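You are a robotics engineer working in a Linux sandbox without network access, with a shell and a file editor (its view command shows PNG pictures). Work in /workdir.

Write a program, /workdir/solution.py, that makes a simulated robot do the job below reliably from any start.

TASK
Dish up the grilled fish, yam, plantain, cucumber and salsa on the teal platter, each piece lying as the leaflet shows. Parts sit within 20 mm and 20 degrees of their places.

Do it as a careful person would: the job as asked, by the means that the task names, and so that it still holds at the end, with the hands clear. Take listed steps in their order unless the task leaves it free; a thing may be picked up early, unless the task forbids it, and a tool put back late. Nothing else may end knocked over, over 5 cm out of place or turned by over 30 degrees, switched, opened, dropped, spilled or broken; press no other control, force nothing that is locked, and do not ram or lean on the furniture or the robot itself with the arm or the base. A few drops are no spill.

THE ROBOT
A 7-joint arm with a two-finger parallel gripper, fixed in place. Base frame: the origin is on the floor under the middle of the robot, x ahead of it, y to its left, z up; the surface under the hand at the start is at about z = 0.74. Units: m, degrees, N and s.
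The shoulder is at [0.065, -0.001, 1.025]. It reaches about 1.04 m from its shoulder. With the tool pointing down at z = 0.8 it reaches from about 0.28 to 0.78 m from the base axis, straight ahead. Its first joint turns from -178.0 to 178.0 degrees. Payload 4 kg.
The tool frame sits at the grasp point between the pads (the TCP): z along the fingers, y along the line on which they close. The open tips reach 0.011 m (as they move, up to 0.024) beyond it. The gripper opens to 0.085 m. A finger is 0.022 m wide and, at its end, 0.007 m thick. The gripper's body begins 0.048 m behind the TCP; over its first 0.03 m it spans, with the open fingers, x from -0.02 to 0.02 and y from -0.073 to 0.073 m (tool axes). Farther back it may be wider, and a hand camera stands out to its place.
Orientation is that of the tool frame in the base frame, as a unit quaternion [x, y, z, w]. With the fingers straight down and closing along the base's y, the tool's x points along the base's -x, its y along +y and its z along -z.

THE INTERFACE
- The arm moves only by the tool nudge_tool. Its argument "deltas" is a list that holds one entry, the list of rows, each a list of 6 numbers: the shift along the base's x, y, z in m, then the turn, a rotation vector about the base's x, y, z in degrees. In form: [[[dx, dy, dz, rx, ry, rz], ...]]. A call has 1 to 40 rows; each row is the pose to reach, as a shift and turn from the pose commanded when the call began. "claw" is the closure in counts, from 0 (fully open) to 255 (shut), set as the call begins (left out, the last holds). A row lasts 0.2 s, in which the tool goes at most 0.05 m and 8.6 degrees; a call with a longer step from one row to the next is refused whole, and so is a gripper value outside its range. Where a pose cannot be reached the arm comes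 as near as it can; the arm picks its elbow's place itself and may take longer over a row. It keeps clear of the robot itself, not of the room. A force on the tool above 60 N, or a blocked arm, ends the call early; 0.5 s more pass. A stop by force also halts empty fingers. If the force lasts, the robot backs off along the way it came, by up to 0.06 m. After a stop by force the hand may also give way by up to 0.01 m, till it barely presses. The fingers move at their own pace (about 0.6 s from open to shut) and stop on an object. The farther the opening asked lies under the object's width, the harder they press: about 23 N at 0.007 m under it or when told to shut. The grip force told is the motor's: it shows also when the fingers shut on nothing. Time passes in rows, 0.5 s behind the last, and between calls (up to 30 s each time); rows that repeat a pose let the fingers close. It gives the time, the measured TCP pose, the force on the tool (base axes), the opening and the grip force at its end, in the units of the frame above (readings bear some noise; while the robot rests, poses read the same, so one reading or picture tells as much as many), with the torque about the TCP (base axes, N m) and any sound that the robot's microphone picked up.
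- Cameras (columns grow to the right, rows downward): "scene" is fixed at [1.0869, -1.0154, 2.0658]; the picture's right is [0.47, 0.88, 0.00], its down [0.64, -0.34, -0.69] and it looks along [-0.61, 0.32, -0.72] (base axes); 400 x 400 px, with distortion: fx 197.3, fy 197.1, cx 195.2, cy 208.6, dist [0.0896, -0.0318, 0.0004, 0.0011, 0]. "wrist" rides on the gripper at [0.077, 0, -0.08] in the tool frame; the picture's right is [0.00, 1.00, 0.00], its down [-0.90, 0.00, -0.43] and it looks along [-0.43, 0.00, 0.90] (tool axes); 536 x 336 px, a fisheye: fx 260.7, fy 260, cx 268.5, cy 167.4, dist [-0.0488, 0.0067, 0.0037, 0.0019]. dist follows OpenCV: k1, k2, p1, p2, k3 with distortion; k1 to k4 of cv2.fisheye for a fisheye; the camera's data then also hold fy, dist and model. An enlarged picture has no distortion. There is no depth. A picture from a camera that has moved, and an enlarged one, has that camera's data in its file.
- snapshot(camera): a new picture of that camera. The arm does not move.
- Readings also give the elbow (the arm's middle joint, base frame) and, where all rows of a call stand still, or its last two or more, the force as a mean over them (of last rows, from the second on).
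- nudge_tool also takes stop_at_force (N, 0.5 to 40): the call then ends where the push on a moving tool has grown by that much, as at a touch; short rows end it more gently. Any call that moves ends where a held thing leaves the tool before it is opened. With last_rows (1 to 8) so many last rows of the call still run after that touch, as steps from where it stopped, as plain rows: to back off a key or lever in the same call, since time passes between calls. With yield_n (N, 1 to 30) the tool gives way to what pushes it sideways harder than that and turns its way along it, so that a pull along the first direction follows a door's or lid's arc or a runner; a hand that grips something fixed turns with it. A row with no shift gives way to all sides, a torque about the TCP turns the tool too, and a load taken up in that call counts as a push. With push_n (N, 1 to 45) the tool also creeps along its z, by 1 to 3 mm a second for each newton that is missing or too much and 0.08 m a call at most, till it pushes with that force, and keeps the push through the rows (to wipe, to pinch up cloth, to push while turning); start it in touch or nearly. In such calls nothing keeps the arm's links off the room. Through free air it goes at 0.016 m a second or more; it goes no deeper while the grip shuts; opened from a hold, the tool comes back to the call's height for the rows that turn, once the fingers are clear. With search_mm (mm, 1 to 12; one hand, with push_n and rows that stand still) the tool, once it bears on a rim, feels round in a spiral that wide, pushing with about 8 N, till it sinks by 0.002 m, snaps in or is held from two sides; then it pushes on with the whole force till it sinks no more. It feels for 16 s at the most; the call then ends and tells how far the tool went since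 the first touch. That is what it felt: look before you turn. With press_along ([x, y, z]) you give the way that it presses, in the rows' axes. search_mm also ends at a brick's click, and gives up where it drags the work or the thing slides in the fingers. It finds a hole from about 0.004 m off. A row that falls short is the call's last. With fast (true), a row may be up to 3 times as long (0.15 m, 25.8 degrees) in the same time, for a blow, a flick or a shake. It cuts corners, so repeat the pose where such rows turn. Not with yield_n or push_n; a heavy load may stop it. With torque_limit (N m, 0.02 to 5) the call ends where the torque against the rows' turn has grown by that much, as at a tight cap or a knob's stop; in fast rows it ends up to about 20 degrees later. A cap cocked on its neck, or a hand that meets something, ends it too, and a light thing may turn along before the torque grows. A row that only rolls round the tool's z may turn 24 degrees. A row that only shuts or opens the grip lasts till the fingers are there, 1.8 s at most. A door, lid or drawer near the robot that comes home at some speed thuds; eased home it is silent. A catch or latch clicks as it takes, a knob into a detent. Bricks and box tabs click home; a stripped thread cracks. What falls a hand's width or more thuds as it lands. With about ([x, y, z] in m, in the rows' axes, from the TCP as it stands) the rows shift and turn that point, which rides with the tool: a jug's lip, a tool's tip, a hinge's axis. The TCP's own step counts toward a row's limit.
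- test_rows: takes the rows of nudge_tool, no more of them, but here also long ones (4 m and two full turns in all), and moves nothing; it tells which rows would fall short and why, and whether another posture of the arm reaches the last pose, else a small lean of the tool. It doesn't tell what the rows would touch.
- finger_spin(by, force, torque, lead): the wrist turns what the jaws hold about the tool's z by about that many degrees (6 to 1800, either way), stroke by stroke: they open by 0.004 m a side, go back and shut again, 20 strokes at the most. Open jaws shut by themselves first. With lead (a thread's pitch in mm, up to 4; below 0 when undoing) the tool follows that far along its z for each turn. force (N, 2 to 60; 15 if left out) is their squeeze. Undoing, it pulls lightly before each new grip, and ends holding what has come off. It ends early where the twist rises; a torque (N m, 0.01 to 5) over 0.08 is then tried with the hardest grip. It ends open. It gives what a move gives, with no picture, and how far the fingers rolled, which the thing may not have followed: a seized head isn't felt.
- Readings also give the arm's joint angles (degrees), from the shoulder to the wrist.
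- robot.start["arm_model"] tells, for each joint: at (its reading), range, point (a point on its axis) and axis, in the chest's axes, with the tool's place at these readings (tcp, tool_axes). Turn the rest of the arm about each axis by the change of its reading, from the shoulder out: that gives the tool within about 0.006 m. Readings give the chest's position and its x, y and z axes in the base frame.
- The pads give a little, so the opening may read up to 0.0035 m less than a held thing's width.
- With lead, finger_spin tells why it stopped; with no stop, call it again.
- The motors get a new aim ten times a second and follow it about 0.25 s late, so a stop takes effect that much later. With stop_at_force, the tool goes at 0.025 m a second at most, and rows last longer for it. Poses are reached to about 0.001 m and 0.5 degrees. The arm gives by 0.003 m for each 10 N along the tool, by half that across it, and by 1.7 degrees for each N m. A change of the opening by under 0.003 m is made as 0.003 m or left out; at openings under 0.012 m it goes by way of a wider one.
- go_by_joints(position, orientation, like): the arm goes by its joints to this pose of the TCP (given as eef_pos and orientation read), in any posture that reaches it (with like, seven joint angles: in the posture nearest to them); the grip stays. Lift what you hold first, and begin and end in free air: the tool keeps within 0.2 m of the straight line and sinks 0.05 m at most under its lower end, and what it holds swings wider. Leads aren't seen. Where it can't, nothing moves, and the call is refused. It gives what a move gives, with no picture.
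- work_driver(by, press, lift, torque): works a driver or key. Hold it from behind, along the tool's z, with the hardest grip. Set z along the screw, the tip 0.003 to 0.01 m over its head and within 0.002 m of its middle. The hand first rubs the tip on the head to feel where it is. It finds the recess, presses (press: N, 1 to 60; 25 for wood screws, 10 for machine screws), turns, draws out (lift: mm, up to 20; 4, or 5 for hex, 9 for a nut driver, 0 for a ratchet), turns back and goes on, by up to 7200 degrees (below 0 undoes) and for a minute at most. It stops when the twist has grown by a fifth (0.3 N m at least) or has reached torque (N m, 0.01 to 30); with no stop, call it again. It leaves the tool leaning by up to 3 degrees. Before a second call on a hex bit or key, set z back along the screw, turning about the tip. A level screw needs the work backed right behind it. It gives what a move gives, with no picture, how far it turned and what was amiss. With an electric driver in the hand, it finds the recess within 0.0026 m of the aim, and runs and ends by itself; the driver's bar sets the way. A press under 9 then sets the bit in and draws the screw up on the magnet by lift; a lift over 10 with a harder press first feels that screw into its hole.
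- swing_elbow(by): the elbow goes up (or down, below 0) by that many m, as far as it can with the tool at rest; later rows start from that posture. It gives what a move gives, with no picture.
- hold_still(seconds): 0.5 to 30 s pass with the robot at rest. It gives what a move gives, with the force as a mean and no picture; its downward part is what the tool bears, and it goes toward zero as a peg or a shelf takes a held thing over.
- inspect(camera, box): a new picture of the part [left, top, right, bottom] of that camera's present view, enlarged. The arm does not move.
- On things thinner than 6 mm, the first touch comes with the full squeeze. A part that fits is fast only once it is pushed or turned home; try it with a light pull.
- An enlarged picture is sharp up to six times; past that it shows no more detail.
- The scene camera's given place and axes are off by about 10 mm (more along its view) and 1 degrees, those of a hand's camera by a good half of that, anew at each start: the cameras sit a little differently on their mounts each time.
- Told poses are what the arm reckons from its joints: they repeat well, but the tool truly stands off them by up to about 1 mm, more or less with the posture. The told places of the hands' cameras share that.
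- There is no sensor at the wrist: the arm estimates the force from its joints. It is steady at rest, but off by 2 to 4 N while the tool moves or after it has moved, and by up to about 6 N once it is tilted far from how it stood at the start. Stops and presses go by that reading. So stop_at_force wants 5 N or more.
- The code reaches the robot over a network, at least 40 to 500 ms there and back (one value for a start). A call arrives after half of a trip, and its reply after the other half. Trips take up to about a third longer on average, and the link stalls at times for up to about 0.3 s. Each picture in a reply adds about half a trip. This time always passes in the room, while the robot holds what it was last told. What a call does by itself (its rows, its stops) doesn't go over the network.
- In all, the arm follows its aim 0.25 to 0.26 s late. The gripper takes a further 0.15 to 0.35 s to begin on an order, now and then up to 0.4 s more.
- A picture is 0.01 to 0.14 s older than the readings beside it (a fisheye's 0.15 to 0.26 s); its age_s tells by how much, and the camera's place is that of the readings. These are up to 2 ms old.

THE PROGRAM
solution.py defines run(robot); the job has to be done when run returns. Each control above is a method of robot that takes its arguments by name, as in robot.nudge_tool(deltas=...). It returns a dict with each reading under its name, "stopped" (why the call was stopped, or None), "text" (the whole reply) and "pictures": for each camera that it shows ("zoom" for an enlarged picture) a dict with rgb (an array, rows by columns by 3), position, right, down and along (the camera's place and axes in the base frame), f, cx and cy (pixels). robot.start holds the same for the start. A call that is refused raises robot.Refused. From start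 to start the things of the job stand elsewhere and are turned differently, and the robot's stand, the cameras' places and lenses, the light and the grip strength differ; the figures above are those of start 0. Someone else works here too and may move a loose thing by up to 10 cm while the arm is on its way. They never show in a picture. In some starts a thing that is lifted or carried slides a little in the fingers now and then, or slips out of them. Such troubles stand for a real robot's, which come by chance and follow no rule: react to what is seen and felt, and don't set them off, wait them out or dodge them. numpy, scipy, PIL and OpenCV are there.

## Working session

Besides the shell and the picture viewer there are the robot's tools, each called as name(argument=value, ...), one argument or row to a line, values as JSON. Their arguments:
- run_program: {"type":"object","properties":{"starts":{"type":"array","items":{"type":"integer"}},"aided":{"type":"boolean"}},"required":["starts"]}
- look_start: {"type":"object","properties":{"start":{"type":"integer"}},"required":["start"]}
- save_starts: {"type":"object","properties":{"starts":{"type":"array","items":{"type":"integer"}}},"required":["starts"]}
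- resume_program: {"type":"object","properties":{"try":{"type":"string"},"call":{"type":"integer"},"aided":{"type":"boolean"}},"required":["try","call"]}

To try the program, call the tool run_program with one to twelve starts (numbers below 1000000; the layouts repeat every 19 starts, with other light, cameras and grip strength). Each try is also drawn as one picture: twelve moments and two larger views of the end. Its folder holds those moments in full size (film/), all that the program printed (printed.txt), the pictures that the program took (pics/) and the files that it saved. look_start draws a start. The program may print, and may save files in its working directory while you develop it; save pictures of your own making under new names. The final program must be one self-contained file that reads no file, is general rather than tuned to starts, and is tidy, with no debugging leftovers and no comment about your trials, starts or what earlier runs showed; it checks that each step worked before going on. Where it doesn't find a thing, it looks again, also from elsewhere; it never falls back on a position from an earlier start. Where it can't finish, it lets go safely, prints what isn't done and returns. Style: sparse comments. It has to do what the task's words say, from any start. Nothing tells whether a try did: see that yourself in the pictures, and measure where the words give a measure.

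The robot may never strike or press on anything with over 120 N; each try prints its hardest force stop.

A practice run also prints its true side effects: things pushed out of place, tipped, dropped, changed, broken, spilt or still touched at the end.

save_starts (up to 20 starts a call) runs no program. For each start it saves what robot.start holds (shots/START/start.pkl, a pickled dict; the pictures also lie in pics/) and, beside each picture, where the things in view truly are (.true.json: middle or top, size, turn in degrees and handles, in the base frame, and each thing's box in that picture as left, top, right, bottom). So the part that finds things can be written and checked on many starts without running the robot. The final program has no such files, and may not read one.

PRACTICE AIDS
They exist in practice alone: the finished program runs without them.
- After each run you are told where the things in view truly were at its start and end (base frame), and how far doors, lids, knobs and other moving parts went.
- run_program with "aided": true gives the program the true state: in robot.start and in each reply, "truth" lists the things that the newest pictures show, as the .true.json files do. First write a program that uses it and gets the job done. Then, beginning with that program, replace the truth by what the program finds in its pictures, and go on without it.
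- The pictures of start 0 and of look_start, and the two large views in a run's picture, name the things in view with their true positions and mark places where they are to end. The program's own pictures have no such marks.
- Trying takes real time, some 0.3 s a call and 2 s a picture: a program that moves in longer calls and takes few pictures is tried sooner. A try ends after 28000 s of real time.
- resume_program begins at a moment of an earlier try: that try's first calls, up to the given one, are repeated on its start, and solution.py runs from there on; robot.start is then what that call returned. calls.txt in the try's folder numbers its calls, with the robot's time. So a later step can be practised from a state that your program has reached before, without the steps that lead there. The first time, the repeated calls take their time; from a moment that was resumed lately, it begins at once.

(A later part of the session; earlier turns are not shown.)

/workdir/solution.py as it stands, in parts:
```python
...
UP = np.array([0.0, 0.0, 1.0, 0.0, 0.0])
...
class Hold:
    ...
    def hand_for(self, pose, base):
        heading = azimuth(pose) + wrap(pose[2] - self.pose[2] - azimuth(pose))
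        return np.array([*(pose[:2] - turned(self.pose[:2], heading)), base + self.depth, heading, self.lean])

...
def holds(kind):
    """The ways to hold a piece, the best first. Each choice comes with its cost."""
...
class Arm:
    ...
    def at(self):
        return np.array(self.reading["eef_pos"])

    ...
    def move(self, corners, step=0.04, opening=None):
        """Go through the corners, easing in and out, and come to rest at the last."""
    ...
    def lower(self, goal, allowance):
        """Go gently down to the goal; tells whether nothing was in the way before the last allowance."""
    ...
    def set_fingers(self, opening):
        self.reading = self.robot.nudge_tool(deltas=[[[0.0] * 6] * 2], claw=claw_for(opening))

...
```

run_program(
  starts=[1],
  aided=true,
)

```text
start 1: the program ran to its end; ended at 148 s after 71 calls; force stops 0; side effects: dish cucumber0 broken; picture: runs/012_start1/film.png
truly, at the start (base frame, m): teal platter middle [0.43, 0.302, 0.749], turned -37.0 degrees; grilled fish middle [0.719, 0.13, 0.755], turned -45.0 degrees; grilled fish middle [0.662, 0.073, 0.755], turned -45.0 degrees; yam slice middle [0.221, 0.583, 0.753], turned -82.0 degrees; yam slice middle [0.398, 0.651, 0.749], turned -119.0 degrees; yam slice middle [0.121, 0.676, 0.749], turned -125.0 degrees; yam slice middle [0.261, 0.507, 0.753], turned -31.0 degrees; plantain slice middle [0.113, 0.536, 0.752], turned 45.0 degrees; plantain slice middle [0.17, 0.498, 0.752], turned -42.0 degrees; plantain slice middle [0.201, 0.448, 0.752], turned 45.0 degrees; plantain slice middle [0.077, 0.46, 0.752], turned -125.0 degrees; plantain slice middle [0.136, 0.415, 0.752], turned -45.0 degrees; cucumber slice middle [0.646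, -0.014, 0.752], turned -45.0 degrees; cucumber slice middle [0.615, -0.061, 0.752], turned 97.0 degrees; salsa pot middle [0.537, -0.009, 0.765], turned -22.0 degrees; fish platter leaflet middle [0.676, 0.461, 0.873], turned -46.0 degrees
truly, at the end (base frame, m): teal platter middle [0.43, 0.302, 0.749], turned -37.0 degrees; grilled fish middle [0.719, 0.13, 0.755], turned -45.0 degrees; grilled fish middle [0.66, 0.068, 0.755], turned -44.0 degrees; yam slice middle [0.221, 0.583, 0.753], turned -81.0 degrees; yam slice middle [0.398, 0.651, 0.749], turned -119.0 degrees; yam slice middle [0.121, 0.676, 0.749], turned -125.0 degrees; yam slice middle [0.261, 0.507, 0.753], turned -31.0 degrees; plantain slice middle [0.113, 0.536, 0.752], turned 45.0 degrees; plantain slice middle [0.17, 0.498, 0.752], turned -42.0 degrees; plantain slice middle [0.201, 0.448, 0.752], turned 45.0 degrees; plantain slice middle [0.077, 0.46, 0.752], turned -124.0 degrees; plantain slice middle [0.136, 0.415, 0.752], turned -45.0 degrees; cucumber slice middle [0.646, -0.014, 0.752], turned -45.0 degrees; cucumber slice middle [0.615, -0.061, 0.752], turned 97.0 degrees; salsa pot middle [0.537, -0.009, 0.765], turned -22.0 degrees; white tray middle [0.182, 0.518, 0.746], turned -45.0 degrees
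fish 59.0>58.7@0.9 55.5>56.0@2.0 52.3>52.4@2.0 49.1>50.0@1.5 45.9>46.4@2.0 42.7>42.8@1.9 39.5>40.5@1.8 26.0>26.8@1.4
fish 59.0>58.7@0.1 55.5>55.7@0.1 52.3>51.7@0.1 49.1>48.8@0.0 45.9>45.6@0.1 42.7>42.8@0.0 39.5>39.5@0.1 26.0>25.6@0.5
cucumber 36.0>35.9@0.2 32.5>33.3@2.4 29.3>31.9@10.6 26.1>31.5@20.5 22.9>30.4@27.9 19.7>28.3@33.9 16.5>28.3@34.0 3.0>28.3@33.6
cucumber 36.0>35.9@0.1 32.5>31.9@0.0 29.3>30.4@4.1 26.1>29.6@10.6 22.9>28.9@21.1 19.7>27.6@35.9 16.5>27.6@35.8 3.0>27.6@36.0
yam 49.0>49.2@0.1 45.5>46.7@4.4 42.3>46.7@18.0 39.1>46.7@25.4 35.9>46.7@40.6 32.7>46.7@40.7 29.5>46.7@40.7 16.0>46.7@41.0
yam 49.0>48.5@0.0 45.5>46.7@4.3 42.3>46.7@18.6 39.1>46.7@25.5 35.9>46.7@40.5 32.7>46.7@40.5 29.5>46.7@40.9 16.0>46.7@40.4
```

```bash
cd /workdir; head -12 runs/012_start1/calls.txt; cat src/[a-z]_*.py > solution.py; cat >> solution.py <<'E'

def run(robot):
    a = Arm(robot)
    a.move([a.pose + 0.1 * UP])
    for kind, pose in (('fish', (0.719, 0.13, -45)), ('fish', (0.662, 0.073, -45)), ('plantain', (0.113, 0.536, 45))):
        h = holds(kind)[0]; hand = h.hand_for(np.array(pose, float), 0.744)
        a.move([np.r_[a.at[:2], 0.9, a.pose[3:]], hand + 0.12 * UP, hand + 0.03 * UP], opening=h.width + 0.009); print(a.lower(hand, 0.002), a.at - hand[:3], a.reading['stopped'])
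        for rep in range(2):
            out = []
            for w in h.width - np.array([-0.003, 0.0005, 0.0037, 0.0069, 0.0101, 0.0133, 0.0165, 0.03]):
                a.set_fingers(w); out.append('%.1f>%.1f@%.1f z%.1f F%.0f' % (w * 1e3, a.opening * 1e3, a.reading['gripper_force'], (a.at[2] - hand[2]) * 1e3, a.reading['ft_force'][2]))
            robot.snapshot(camera='wrist')
            print(kind, ' | '.join(out)); a.set_fingers(h.width + 0.009)
    a.move([a.pose + 0.15 * UP])
E
```

```text
1 2.1 s nudge_tool
2 9.9 s nudge_tool
3 14.6 s nudge_tool
4 17.1 s nudge_tool
5 18.9 s nudge_tool
6 20.8 s nudge_tool
7 22.4 s nudge_tool
8 24.1 s nudge_tool
9 25.9 s nudge_tool
10 27.1 s nudge_tool
11 28.8 s nudge_tool
12 30.0 s nudge_tool
```

run_program(
  starts=[1],
  aided=true,
)

```text
start 1: the program ran to its end; ended at 128 s after 69 calls; force stops 0; side effects: dish fish0 broken; dish fish1 broken; picture: runs/013_start1/film.png
truly, at the start (base frame, m): teal platter middle [0.43, 0.302, 0.749], turned -37.0 degrees; grilled fish middle [0.719, 0.13, 0.755], turned -45.0 degrees; grilled fish middle [0.662, 0.073, 0.755], turned -45.0 degrees; yam slice middle [0.221, 0.583, 0.753], turned -82.0 degrees; yam slice middle [0.398, 0.651, 0.749], turned -119.0 degrees; yam slice middle [0.121, 0.676, 0.749], turned -125.0 degrees; yam slice middle [0.261, 0.507, 0.753], turned -31.0 degrees; plantain slice middle [0.113, 0.536, 0.752], turned 45.0 degrees; plantain slice middle [0.17, 0.498, 0.752], turned -42.0 degrees; plantain slice middle [0.201, 0.448, 0.752], turned 45.0 degrees; plantain slice middle [0.077, 0.46, 0.752], turned -125.0 degrees; plantain slice middle [0.136, 0.415, 0.752], turned -45.0 degrees; cucumber slice middle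 [0.646, -0.014, 0.752], turned -45.0 degrees; cucumber slice middle [0.615, -0.061, 0.752], turned 97.0 degrees; salsa pot middle [0.537, -0.009, 0.765], turned -22.0 degrees; fish platter leaflet middle [0.676, 0.461, 0.873], turned -46.0 degrees
truly, at the end (base frame, m): teal platter middle [0.43, 0.302, 0.749], turned -37.0 degrees; grilled fish middle [0.719, 0.13, 0.755], turned -45.0 degrees; grilled fish middle [0.662, 0.073, 0.755], turned -45.0 degrees; yam slice middle [0.221, 0.583, 0.753], turned -82.0 degrees; yam slice middle [0.398, 0.651, 0.749], turned -119.0 degrees; yam slice middle [0.121, 0.676, 0.749], turned -125.0 degrees; yam slice middle [0.261, 0.507, 0.753], turned -31.0 degrees; plantain slice middle [0.113, 0.536, 0.752], turned 45.0 degrees; plantain slice middle [0.17, 0.498, 0.752], turned -42.0 degrees; plantain slice middle [0.201, 0.448, 0.752], turned 45.0 degrees; plantain slice middle [0.077, 0.46, 0.752], turned -125.0 degrees; plantain slice middle [0.136, 0.415, 0.752], turned -45.0 degrees; salsa pot middle [0.537, -0.009, 0.765], turned -22.0 degrees; white tray middle [0.182, 0.518, 0.746], turned -45.0 degrees
True [ 1.06601718e-04 -6.60171780e-06  2.46380758e-04] None
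fish 59.0>59.3@0.2 z0.0 F1 | 55.5>55.7@1.5 z0.2 F1 | 52.3>53.2@5.9 z0.6 F2 | 49.1>51.1@7.7 z1.1 F2 | 45.9>47.7@8.8 z1.5 F4 | 42.7>45.2@10.6 z1.9 F4 | 39.5>42.4@12.8 z2.4 F5 | 26.0>31.9@19.4 z3.7 F7
fish 59.0>58.7@0.1 z3.8 F1 | 55.5>55.7@0.0 z3.8 F1 | 52.3>51.7@0.1 z3.8 F1 | 49.1>48.8@0.1 z3.8 F1 | 45.9>45.6@0.1 z3.8 F1 | 42.7>42.8@0.0 z3.8 F1 | 39.5>39.5@0.2 z3.8 F1 | 26.0>30.4@16.7 z4.2 F2
True [-1.93398282e-04 -6.60171780e-06  1.46380758e-04] None
fish 59.0>58.7@0.0 z0.2 F-1 | 55.5>56.0@1.2 z0.3 F-1 | 52.3>53.6@5.3 z0.6 F-0 | 49.1>51.7@8.2 z1.0 F-0 | 45.9>48.5@11.0 z1.5 F2 | 42.7>45.6@12.3 z1.9 F2 | 39.5>43.1@14.2 z2.4 F3 | 26.0>32.5@26.0 z3.5 F3
fish 59.0>58.3@0.0 z3.7 F-1 | 55.5>55.7@0.1 z3.7 F-1 | 52.3>52.4@0.0 z3.7 F-1 | 49.1>49.6@0.0 z3.7 F-2 | 45.9>45.6@0.2 z3.7 F-1 | 42.7>42.4@0.1 z3.7 F-1 | 39.5>39.5@0.0 z3.7 F-1 | 26.0>31.5@19.7 z4.0 F1
True [-0.0001      0.0003      0.00019724] None
plantain 32.0>31.5@0.1 z0.2 F0 | 28.5>28.9@0.7 z0.2 F0 | 25.3>28.9@13.0 z0.3 F1 | 22.1>28.9@23.6 z0.3 F1 | 18.9>28.3@40.5 z0.3 F0 | 15.7>28.3@40.5 z0.3 F0 | 12.5>28.3@40.0 z0.3 F0 | -1.0>28.3@40.2 z0.3 F0
plantain 32.0>32.5@0.0 z0.3 F0 | 28.5>28.9@1.7 z0.3 F0 | 25.3>28.9@13.1 z0.4 F0 | 22.1>28.9@23.5 z0.4 F0 | 18.9>28.3@40.2 z0.4 F0 | 15.7>28.3@40.0 z0.4 F0 | 12.5>28.3@40.6 z0.4 F0 | -1.0>28.3@40.0 z0.4 F1
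```

```bash
cd /workdir; cat src/[a-z]_*.py > solution.py; cat >> solution.py <<'E'

def run(robot):
    a = Arm(robot)
    send = Arm.send
    def s2(self, p, **k):
        r = send(self, p, **k); print('   send', len(p), self.at, self.reading['ft_force'], self.opening, self.reading['stopped']); return r
    Arm.send = s2
    a.move([a.pose + 0.1 * UP])
    for kind, pose, ws in (('fish', (0.662, 0.073, -45), (53.5, 52, 50.5, 49)), ('fish', (0.719, 0.13, -45), (52, 49, 46, 43)), ('cucumber', (0.646, -0.014, -45), (32, 31, 30, 29)), ('cucumber', (0.615, -0.061, -45), (31, 29, 26))):
        h = holds(kind)[0]; hand = h.hand_for(np.array(pose, float), 0.744)
        a.move([np.r_[a.at[:2], 0.9, a.pose[3:]], hand + 0.12 * UP, hand + 0.03 * UP], opening=h.width + 0.012); print(a.lower(hand, 0.002), a.at - hand[:3])
        Arm.send = send
        out = []
        for w in [x for w in ws for x in (w, ws[0])]:
            a.set_fingers(w / 1e3); out.append('%.1f>%.1f@%.1f' % (w, a.opening * 1e3, a.reading['gripper_force'])); a.set_fingers(h.width + 0.006)
        print(kind, ' | '.join(out))
    a.move([a.pose + 0.15 * UP])
E
```

```text
(no output)
```

run_program(
  starts=[1],
  aided=true,
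)

```text
start 1: the program ran to its end; ended at 141 s after 71 calls; force stops 0; side effects: dish fish0 broken; picture: runs/014_start1/film.png
truly, at the start (base frame, m): teal platter middle [0.43, 0.302, 0.749], turned -37.0 degrees; grilled fish middle [0.719, 0.13, 0.755], turned -45.0 degrees; grilled fish middle [0.662, 0.073, 0.755], turned -45.0 degrees; yam slice middle [0.221, 0.583, 0.753], turned -82.0 degrees; yam slice middle [0.398, 0.651, 0.749], turned -119.0 degrees; yam slice middle [0.121, 0.676, 0.749], turned -125.0 degrees; yam slice middle [0.261, 0.507, 0.753], turned -31.0 degrees; plantain slice middle [0.113, 0.536, 0.752], turned 45.0 degrees; plantain slice middle [0.17, 0.498, 0.752], turned -42.0 degrees; plantain slice middle [0.201, 0.448, 0.752], turned 45.0 degrees; plantain slice middle [0.077, 0.46, 0.752], turned -125.0 degrees; plantain slice middle [0.136, 0.415, 0.752], turned -45.0 degrees; cucumber slice middle [0.646, -0.014, 0.752], turned -45.0 degrees; cucumber slice middle [0.615, -0.061, 0.752], turned 97.0 degrees; salsa pot middle [0.537, -0.009, 0.765], turned -22.0 degrees; fish platter leaflet middle [0.676, 0.461, 0.873], turned -46.0 degrees
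truly, at the end (base frame, m): teal platter middle [0.43, 0.302, 0.749], turned -37.0 degrees; grilled fish middle [0.719, 0.13, 0.755], turned -45.0 degrees; grilled fish middle [0.662, 0.073, 0.755], turned -45.0 degrees; yam slice middle [0.398, 0.651, 0.749], turned -119.0 degrees; cucumber slice middle [0.646, -0.014, 0.752], turned -45.0 degrees; cucumber slice middle [0.615, -0.061, 0.752], turned 97.0 degrees; salsa pot middle [0.537, -0.009, 0.765], turned -22.0 degrees; red tray middle [0.645, 0.055, 0.746], turned -45.0 degrees
   send 7 [0.4503 0.2704 1.1719] [-1.5, -0.3, 1.3] 0.0851 None
   send 35 [0.5926 0.1384 0.8917] [-1.0, -0.3, -0.3] 0.068 None
   send 19 [0.6513 0.0836 0.7978] [0.1, 0.0, -0.6] 0.068 None
   send 10 [0.6512 0.0831 0.768 ] [0.6, -1.2, 0.8] 0.068 None
True [-0.0001934  -0.0005066  -0.00015362]
fish 53.5>54.3@3.7 | 53.5>54.3@3.8 | 52.0>53.6@5.7 | 53.5>54.3@3.4 | 50.5>52.8@8.7 | 53.5>54.3@3.1 | 49.0>51.7@9.2 | 53.5>54.0@2.4
True [-3.93398282e-04 -6.60171780e-06  1.46380758e-04]
fish 52.0>53.6@5.8 | 52.0>54.0@5.3 | 49.0>50.7@6.9 | 52.0>52.1@0.0 | 46.0>47.1@3.9 | 52.0>52.1@0.0 | 43.0>45.6@9.1 | 52.0>52.1@0.1
True [-0.0004      0.0001     -0.00032786]
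cucumber 32.0>33.3@3.0 | 32.0>33.3@3.5 | 31.0>32.9@5.9 | 32.0>33.3@3.0 | 30.0>32.5@7.4 | 32.0>33.3@4.0 | 29.0>31.9@10.5 | 32.0>33.3@2.5
True [-0.0003     -0.0003     -0.00012786]
cucumber 31.0>32.9@5.4 | 31.0>32.9@5.4 | 29.0>32.5@8.5 | 31.0>32.9@4.1 | 26.0>31.5@19.9 | 31.0>32.9@4.1
```

```bash
cd /workdir; ls; ls src tmp runs; cat src/a_model.py src/b_vision.py
```

```text
pics
runs
shots
solution.py
src
start0
tmp
runs:
002_start1
003_start1
004_start1
005_start1
006_start0
006_start1
006_start10
006_start11
006_start2
006_start3
006_start4
006_start5
006_start6
006_start7
006_start8
006_start9
007_start0
007_start12
007_start13
007_start14
007_start15
007_start17
007_start18
007_start2
007_start5
007_start7
007_start8
007_start9
008_start3
009_start3
010_start3
011_start1
012_start1
013_start1
014_start1

src:
a_model.py
b_vision.py
c_table.py
d_plan.py
e_arm.py
f_job.py

tmp:
build.sh
c.py
cal0.py
cal1.py
cals.pkl
cals7.pkl
collect.py
core.py
data.py
debug.py
det.py
dish.py
ims.pkl
l.png
leaf.py
lf.py
lib.py
m.py
med.png
ov.py
p1.py
p2.py
rows.pkl
s.png
show.py
shp.py
sol.py
tune.py
v0.py
w0.png
w1.png
w1.py
z.png
"""Dish up fish, salsa, cucumber, plantain and yam on the teal platter as the leaflet shows.

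Lengths are in m and angles in degrees. A pose on the table is (x, y, yaw).
"""
from collections import Counter
from contextlib import suppress
from dataclasses import dataclass, field, replace
from itertools import product, takewhile

import cv2
import numpy as np
from scipy.optimize import least_squares
from scipy.spatial.transform import Rotation

TABLE_Z = 0.74
RING = (0.1115, 0.0)
RING_RADIUS, POT_RIM_RADIUS = 0.0305, 0.0275

# The leaflet's steps, in the platter's frame: x toward the ring. A fish's x runs from head to tail.
RECIPE = (
    [("fish", (-0.061, y, 0.0)) for y in (0.0385, -0.0385)]
    + [("salsa", (*RING, 0.0))]
    + [("cucumber", (0.066, y, 0.0)) for y in (0.047, -0.047)]
    + [("plantain", (x, -0.095, 52.0)) for x in (-0.118, -0.059, 0.0, 0.059, 0.118)]
    + [("yam", (x, 0.0945, 0.0)) for x in (-0.1065, -0.0355, 0.0355, 0.1065)]
)


def wrap(angle, period=360.0):
    return (angle + period / 2) % period - period / 2


def unit(angle):
    return np.stack([np.cos(np.radians(angle)), np.sin(np.radians(angle))], -1)


def turned(points, yaw):
    c, s = unit(yaw)
    return np.asarray(points, float) @ np.array([[c, s], [-s, c]])


def to_world(pose, points):
    return turned(points, pose[2]) + pose[:2]


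def to_local(pose, points):
    return turned(np.asarray(points) - pose[:2], -pose[2])


def at_height(points, z):
    points = np.asarray(points, float)
    return np.concatenate([points, np.broadcast_to(z, points.shape[:-1])[..., None]], -1)


def resampled(corners, spacing):
    loop = np.vstack([corners, corners[:1]])
    along = np.r_[0, np.cumsum(np.linalg.norm(np.diff(loop, axis=0), axis=1))]
    stops = np.linspace(0, along[-1], 4 * int(along[-1] / spacing / 4), endpoint=False)
    return np.c_[np.interp(stops, along, loop[:, 0]), np.interp(stops, along, loop[:, 1])]


def oval(length, width):
    return resampled(unit(np.arange(0, 360, 3)) * [length / 2, width / 2], 0.003)


def rounded_box(length, width, radius):
    arcs = [np.sign(unit(a + 45)) * [length / 2 - radius, width / 2 - radius]
            + radius * unit(np.arange(a, a + 91, 10)) for a in (0, 90, 180, 270)]
    return resampled(np.vstack(arcs), 0.006)


def fish_outline():
    x = [87.5, 79, 66, 56, 46, 34, 20, 3, -17, -35, -52, -66, -78, -84, -87.5]
    y = [19.5, 18, 11.5, 7.5, 9.5, 15.5, 22, 26.5, 28.5, 27.5, 24, 18.5, 11, 5.5, 0]
    side = np.c_[x, y] / 1000
    return resampled(np.vstack([side, side[-2::-1] * [1, -1], [[0.083, 0]]]), 0.004)


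def normals(outline):
    tangent = np.roll(outline, -1, 0) - np.roll(outline, 1, 0)
    return tangent[:, ::-1] * [1, -1] / np.linalg.norm(tangent, axis=1, keepdims=True)


@dataclass
class Shape:
    outline: np.ndarray
    height: float
    edge_z: float          # height of the outline that the camera sees
    period: float          # turn after which it looks the same; 0 if round
    floor: float = 0.0     # dishes: height of the floor
    wall: float = 0.0      # dishes: how far the wall slopes inward
    least: float = 0.0     # food: the edge score that it takes to believe in a new piece
    width: float = 0.0     # food: between the pads
    grip_x: float = 0.0
    tip_z: float = 0.004   # food: height of the fingertips in the grip


FOOD = {
    "fish": Shape(fish_outline(), 0.023, 0.010, 360, least=0.55, width=0.056, grip_x=-0.015),
    "salsa": Shape(oval(0.058, 0.058), 0.042, 0.0405, 0, least=0.48, width=0.0575, tip_z=0.019),
    "cucumber": Shape(oval(0.034, 0.034), 0.016, 0.016, 0, least=0.55, width=0.033),
    "plantain": Shape(oval(0.052, 0.029), 0.017, 0.016, 180, least=0.55, width=0.029),
    "yam": Shape(oval(0.046, 0.046), 0.018, 0.017, 0, least=0.48, width=0.046),
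}
DISHES = {
    "platter": Shape(rounded_box(0.358, 0.268, 0.042), 0.018, 0.016, 180, floor=0.006, wall=0.009),
    "white tray": Shape(rounded_box(0.225, 0.310, 0.018), 0.013, 0.012, 180, floor=0.004),
    "red tray": Shape(rounded_box(0.225, 0.310, 0.018), 0.013, 0.012, 180, floor=0.004),
}
SHAPES = {**FOOD, **DISHES}

# The leaflet stands on its front edge, which gives its pose, and leans back toward +y.
LEAFLET_HALF, LEAFLET_DEPTH, LEAFLET_HEIGHT, LEAFLET_SLOPE = 0.21, 0.193, 0.265, 1.8


def inside(outline, point):
    """Distance of the point from the outline, positive within."""
    return cv2.pointPolygonTest(outline.astype(np.float32), tuple(map(float, point)), True)


# ---------------------------------------------------------------- seeing

def tip_reach(opening):
    """How far the fingertips stand beyond the TCP."""
    return np.sqrt(0.057 ** 2 - (opening / 2 - 0.005) ** 2) - 0.032


def sample(image, pixels):
    flat = pixels.reshape(-1, pixels.shape[-2], 2).astype(np.float32)
    found = cv2.remap(image, flat, None, cv2.INTER_LINEAR)
    return found.reshape(pixels.shape[:-1] + image.shape[2:])


class View:
    """A picture of the hand's camera. The mount corrects its told place: shift and turn."""

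    def __init__(self, picture, reading, mount):
        self.picture = picture
        self.rgb = np.ascontiguousarray(picture["rgb"][..., :3])
        self.tool_at = np.array(reading["eef_pos"])
        self.tool_axes = Rotation.from_quat(reading["orientation"]).as_matrix()
        self.opening = reading["gripper_width"]
        self.aim(mount)

    def aim(self, mount):
        told = np.array([self.picture[axis] for axis in ("right", "down", "along")])
        self.origin = self.picture["position"] + mount[:3] @ told
        self.axes = Rotation.from_rotvec(mount[3:6]).as_matrix() @ told

    def grain(self, z):
        """Size of a pixel at this height under the camera."""
        return abs(self.origin[2] - z) / self.picture["f"]

    def project(self, points):
        lens = self.picture
        ray = (points - self.origin) @ self.axes.T
        across = np.hypot(ray[..., 0], ray[..., 1]) + 1e-12
        angle = np.minimum(np.arctan2(across, ray[..., 2]), 1.4)
        bent = angle * np.polyval([*lens["dist"][::-1], 1], angle ** 2) / across
        return ray[..., :2] * bent[..., None] * [lens["f"], lens["fy"]] + [lens["cx"], lens["cy"]]

    def sees(self, points, pixels=None):
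        """Which points lie in the picture and not behind the gripper."""
        pixels = self.project(points) if pixels is None else pixels
        rows, columns = self.rgb.shape[:2]
        x, y = pixels[..., 0] - columns / 2, pixels[..., 1] - rows / 2
        seen = (np.hypot(x, y) < columns / 2 - 8) & (np.abs(y) < rows / 2 - 3)
        eye = (self.origin - self.tool_at) @ self.tool_axes
        ray = (points - self.origin) @ self.tool_axes
        for face in (0.013, 0.007, 0.0, -0.006, -0.012):
            scale = (face - eye[0]) / np.minimum(ray[..., 0], -1e-6)
            side = np.abs(eye[1] + scale * ray[..., 1]) - self.opening / 2
            behind = tip_reach(self.opening) - eye[2] - scale * ray[..., 2]
            finger = (behind > -0.003) & (side > -0.003) & (side < 0.013 + 0.4 * behind)
            seen &= ~(finger | (behind > 0.045))
        return seen


class Plan:
    """A square of a level plane as a view shows it, from straight above."""

    def __init__(self, view, centre, half, z, cell):
        steps = np.arange(-round(half / cell), round(half / cell) + 1) * cell
        self.corner, self.cell = np.asarray(centre[:2]) + steps[0], cell
        points = at_height(np.stack(np.meshgrid(steps, steps), -1) + centre[:2], z)
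        pixels = view.project(points)
        self.seen = view.sees(points, pixels)
        self.grain = view.grain(z)
        blur = max(0.4, 0.45 * cell / self.grain)
        self.rgb = sample(cv2.GaussianBlur(view.rgb.astype(np.float32), (0, 0), blur), pixels)

    def cells(self, points):
        return (points - self.corner) / self.cell

    def edges(self, lightness, faint):
        """Edge strength (0 to 1) times the doubled direction, as two channels."""
        spread = max(0.0009, 0.55 * self.grain)
        lab = cv2.cvtColor(self.rgb / 255, cv2.COLOR_RGB2Lab) * np.float32([lightness, 1, 1])
        lab = cv2.GaussianBlur(lab, (0, 0), spread / self.cell) * (spread / self.cell / 8)
        gx, gy = cv2.Sobel(lab, -1, 1, 0), cv2.Sobel(lab, -1, 0, 1)
        xx, yy, xy = (gx * gx).sum(2), (gy * gy).sum(2), (gx * gy).sum(2)
        strength = np.sqrt(xx + yy) + 1e-6
        crest = np.maximum(strength - 0.8 * cv2.GaussianBlur(strength, (0, 0), 0.003 / self.cell), 0)
        crest *= cv2.erode(self.seen.astype(np.uint8), np.ones((3, 3)))
        return np.dstack([xx - yy, 2 * xy]) * (crest / (crest + faint) / strength ** 2)[..., None]


def tints(rgb):
    """Redness, yellowness and brightness."""
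    logs = np.log(rgb + 8)
    return logs[..., 0] - logs[..., 1], logs[..., 1] - logs[..., 2], rgb.max(-1)


def doubled(directions):
    x, y = directions[..., 0], directions[..., 1]
    return np.stack([x * x - y * y, 2 * x * y], -1)


def fit_outline(view, kind, pose, base, spans):
    """Lay a shape that stands at height base onto the edges near pose.

    Gives the pose, how well the edges follow it (0 to 1) and the share of it that is in view.
    """
    shape, pose = SHAPES[kind], np.array(pose, float)
    z = base + shape.edge_z
    size = np.linalg.norm(shape.outline, axis=1).max()
    dish = kind in DISHES
    plan = Plan(view, pose, size + 1.5 * spans[0] + 0.02, z, 0.0015 if dish else 0.001)
    edges = plan.edges(0, 0.5) if dish else plan.edges(0.6, 0.3)
    points, outward = shape.outline, normals(shape.outline)
    shift = np.zeros_like(points)
    if kind == "salsa":
        points, outward = np.vstack([points, 0.87 * points]), np.vstack([outward, outward])
        shift = np.zeros_like(points)
    elif kind in ("plantain", "yam"):
        # The foot shows on the side that faces the camera.
        toward = (view.origin[:2] - pose[:2]) * (shape.edge_z - 0.001) / (view.origin[2] - base)
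        near = turned(outward, pose[2]) @ toward > 0.3 * np.linalg.norm(toward)
        points, outward = np.vstack([points, points[near]]), np.vstack([outward, outward[near]])
        shift = np.vstack([shift, np.tile(toward, (near.sum(), 1))])
    seen = view.sees(at_height(to_world(pose, points) + shift, z))
    if seen.mean() < 0.1:
        return pose, 0.0, seen.mean()
    points, outward, shift = points[seen], outward[seen], shift[seen]
    grid = np.linspace(-1, 1, 9)
    moves = np.stack(np.meshgrid(grid, grid), -1).reshape(-1, 2)
    first = pose.copy()
    for span in spans:
        trials = []
        for turn in grid * np.degrees(span / size) if shape.period else [0.0]:
            places = pose[:2] + span * moves
            cells = plan.cells(turned(points, pose[2] + turn) + shift + places[:, None])
            match = (sample(edges, cells) * doubled(turned(outward, pose[2] + turn))).sum(-1).mean(-1)
            merit = match - 2 * np.linalg.norm(places - first[:2], axis=1) * dish
            best = np.argmax(merit)
            trials.append((merit[best], match[best], *places[best], pose[2] + turn))
        _, score, *pose = max(trials)
        pose = np.array(pose)
    if kind == "salsa":
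        centre, contrast = fit_circle(view, pose, POT_RIM_RADIUS, z, 0.004)
        if contrast > 0.4:
            pose[:2] = centre
    return pose, score, seen.mean()


def colour_of(view, kind, pose, base):
    """Median tints within a piece and around it."""
    shape = FOOD[kind]
    within = np.vstack([shape.outline * share for share in (0.25, 0.45, 0.65)])
    around = shape.outline + 0.008 * normals(shape.outline)
    found = []
    for points in (within, around):
        points = at_height(to_world(pose, points), base + shape.edge_z)
        rgb = sample(view.rgb, view.project(points)[None])[0].astype(np.float32)
        found.append(np.median(tints(rgb), axis=1))
    return found


def could_be(kind, red, yellow, bright):
    glare = bright > 222
    if kind == "fish":
        return (red > 0.15 - 0.1 * glare) & (red < 0.65) & (yellow > 0.2 - 0.12 * glare) & (bright > 45)
    if kind == "salsa":
        return (red > 0.25 - 0.15 * glare) & (bright > 70)
    if kind == "cucumber":
        return (red < 0.07) & (yellow - red > 0.02 - 0.04 * glare) & (bright > 100)
    if kind == "plantain":
        return (red < 0.6) & (yellow > 0.25 - 0.19 * glare) & (bright > 100)
    return (red > -0.1) & (red < 0.18) & (yellow > 0.04 - 0.05 * glare) & (yellow < 0.48) & (bright > 110)


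def stamp(points, values, radius):
    """A correlation kernel with these values at these cells."""
    kernel = np.zeros((2 * radius + 1, 2 * radius + 1), np.float32)
    cells = np.round(points).astype(int) + radius
    np.add.at(kernel, (cells[:, 1], cells[:, 0]), values)
    return kernel


def correlate(image, kernel):
    return cv2.filter2D(np.float32(image), -1, kernel, borderType=cv2.BORDER_CONSTANT)


def candidates(view, kind, centre, half, base):
    """Rough poses at which edges and colour suggest a piece of this kind."""
    shape = FOOD[kind]
    cell = 0.003 if kind == "fish" else 0.002
    plan = Plan(view, centre, half, base + shape.edge_z, cell)
    edges = plan.edges(0.6, 0.3)
    colour = could_be(kind, *tints(plan.rgb)) & plan.seen
    colour = cv2.blur(np.float32(colour), (round(0.02 / cell),) * 2) > 0.45
    radius = int(np.linalg.norm(shape.outline, axis=1).max() / cell) + 2
    yaws = np.arange(0, shape.period or 1, 6 if kind == "fish" else 15)
    scores = []
    for yaw in yaws:
        cells = turned(shape.outline, yaw) / cell
        weights = doubled(turned(normals(shape.outline), yaw)) / len(cells)
        scores.append(sum(correlate(edges[..., i], stamp(cells, weights[:, i], radius)) for i in (0, 1)))
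    best = np.max(scores, 0) * colour
    peaks = np.argwhere((best == cv2.dilate(best, np.ones((11, 11)))) & (best > 0.2))
    peaks = sorted(map(tuple, peaks), key=lambda peak: -best[peak])[:14]
    return [np.r_[plan.corner + cell * np.array(peak[::-1]), yaws[np.argmax([s[peak] for s in scores])]]
            for peak in peaks]


def dish_colour(kind, red, yellow, bright):
    if kind == "platter":
        return (red < 0.03) & (yellow < 0.17) & (bright < 175)
    if kind == "white tray":
        return (red < 0.12) & (yellow < 0.19) & (bright > 125)
    return red - yellow > 0.1


def mosaic(views, z, tests):
    """Join the views into a map of each colour test: 1 where it holds, -1 where not, 0 unseen."""
    centre = np.mean([view.origin for view in views], axis=0)
    plans = [Plan(view, centre, 0.8, z, 0.004) for view in views]
    count = np.maximum(np.sum([plan.seen for plan in plans], 0), 1)
    colours = [tints(plan.rgb) for plan in plans]
    maps = [sum(plan.seen * (2.0 * test(*colour) - 1) for plan, colour in zip(plans, colours)) / count
            for test in tests]
    return plans[0], maps


def best_pose(plan, parts, yaws):
    """The pose at which the parts (map, points, weight) score most, and that score."""
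    radius = int(max(np.linalg.norm(points, axis=1).max() for _, points, _ in parts) / plan.cell) + 2
    found = []
    for yaw in yaws:
        score = sum(correlate(image, stamp(turned(points, yaw) / plan.cell, weight / len(points), radius))
                    for image, points, weight in parts)
        _, top, _, cell = cv2.minMaxLoc(score)
        found.append((top, *(plan.corner + plan.cell * np.array(cell)), yaw))
    score, *pose = max(found)
    return np.array(pose), score


def find_dish(views, kind, table_z):
    shape = DISHES[kind]
    plan, (colour,) = mosaic(views, table_z + shape.edge_z, [lambda *tint: dish_colour(kind, *tint)])
    outward = normals(shape.outline)
    within = np.vstack([shape.outline - depth * outward for depth in (0.004, 0.01, 0.02, 0.04)])
    around = np.vstack([shape.outline + depth * outward for depth in (0.005, 0.011)])
    return best_pose(plan, [(colour, within, 0.55), (colour, around, -0.45)], np.arange(0, 180, 3))


def patch(x0, x1, y0, y1, spacing=0.005):
    grid = np.meshgrid(np.arange(x0, x1 + 1e-6, spacing), np.arange(y0, y1 + 1e-6, spacing))
    return np.stack(grid, -1).reshape(-1, 2)


def find_leaflet(views, table_z, behind):
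    """Look for its pale foot and the two dark pictures over it; it faces away from behind."""
    plan, (grey, dark) = mosaic(views, table_z + 0.006, [lambda red, yellow, _: red + yellow < 0.36,
                                                        lambda _, __, bright: bright < 85])
    half = LEAFLET_HALF
    ends = np.vstack([patch(-half - 0.03, -half - 0.01, 0, 0.015), patch(half + 0.01, half + 0.03, 0, 0.015)])
    pictures = np.vstack([patch(-0.15, -0.04, 0.04, 0.1), patch(0.05, 0.15, 0.03, 0.11)])
    margins = np.vstack([patch(-half, half, 0.003, 0.008), patch(-0.005, 0.015, 0.01, 0.1)])
    parts = [(grey, patch(-half, half, 0.004, 0.02), 0.2), (grey, patch(-half, half, -0.02, -0.008), -0.2),
             (grey, ends, -0.1), (dark, pictures, 0.3), (dark, margins, -0.2)]
    return best_pose(plan, parts, behind - 90 + np.arange(-60, 61, 2))


def fit_circle(view, centre, radius, z, span):
    """The centre, near this one, around which a thin bright or dark circle stands out most, and how much."""
    centres = centre[:2] + patch(-span, span, -span, span, 0.0005)
    circles = unit(np.arange(0, 360, 6)) * (radius + np.array([-0.004, 0, 0.004]))[:, None, None]
    seen = view.sees(at_height(centre[:2] + circles, z)).all(0)
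    if seen.mean() < 0.4:
        return centre[:2], 0.0
    points = at_height(centres[:, None, None] + circles[:, seen], z)
    inner, middle, outer = np.log(sample(np.float32(view.rgb[..., 1]), view.project(points)) + 8).swapaxes(0, 1)
    ridge = np.minimum(middle - inner, middle - outer)
    furrow = np.minimum(inner - middle, outer - middle)
    contrast = np.maximum(np.tanh(3 * ridge).mean(-1), np.tanh(3 * furrow).mean(-1))
    return centres[np.argmax(contrast)], contrast.max()
```

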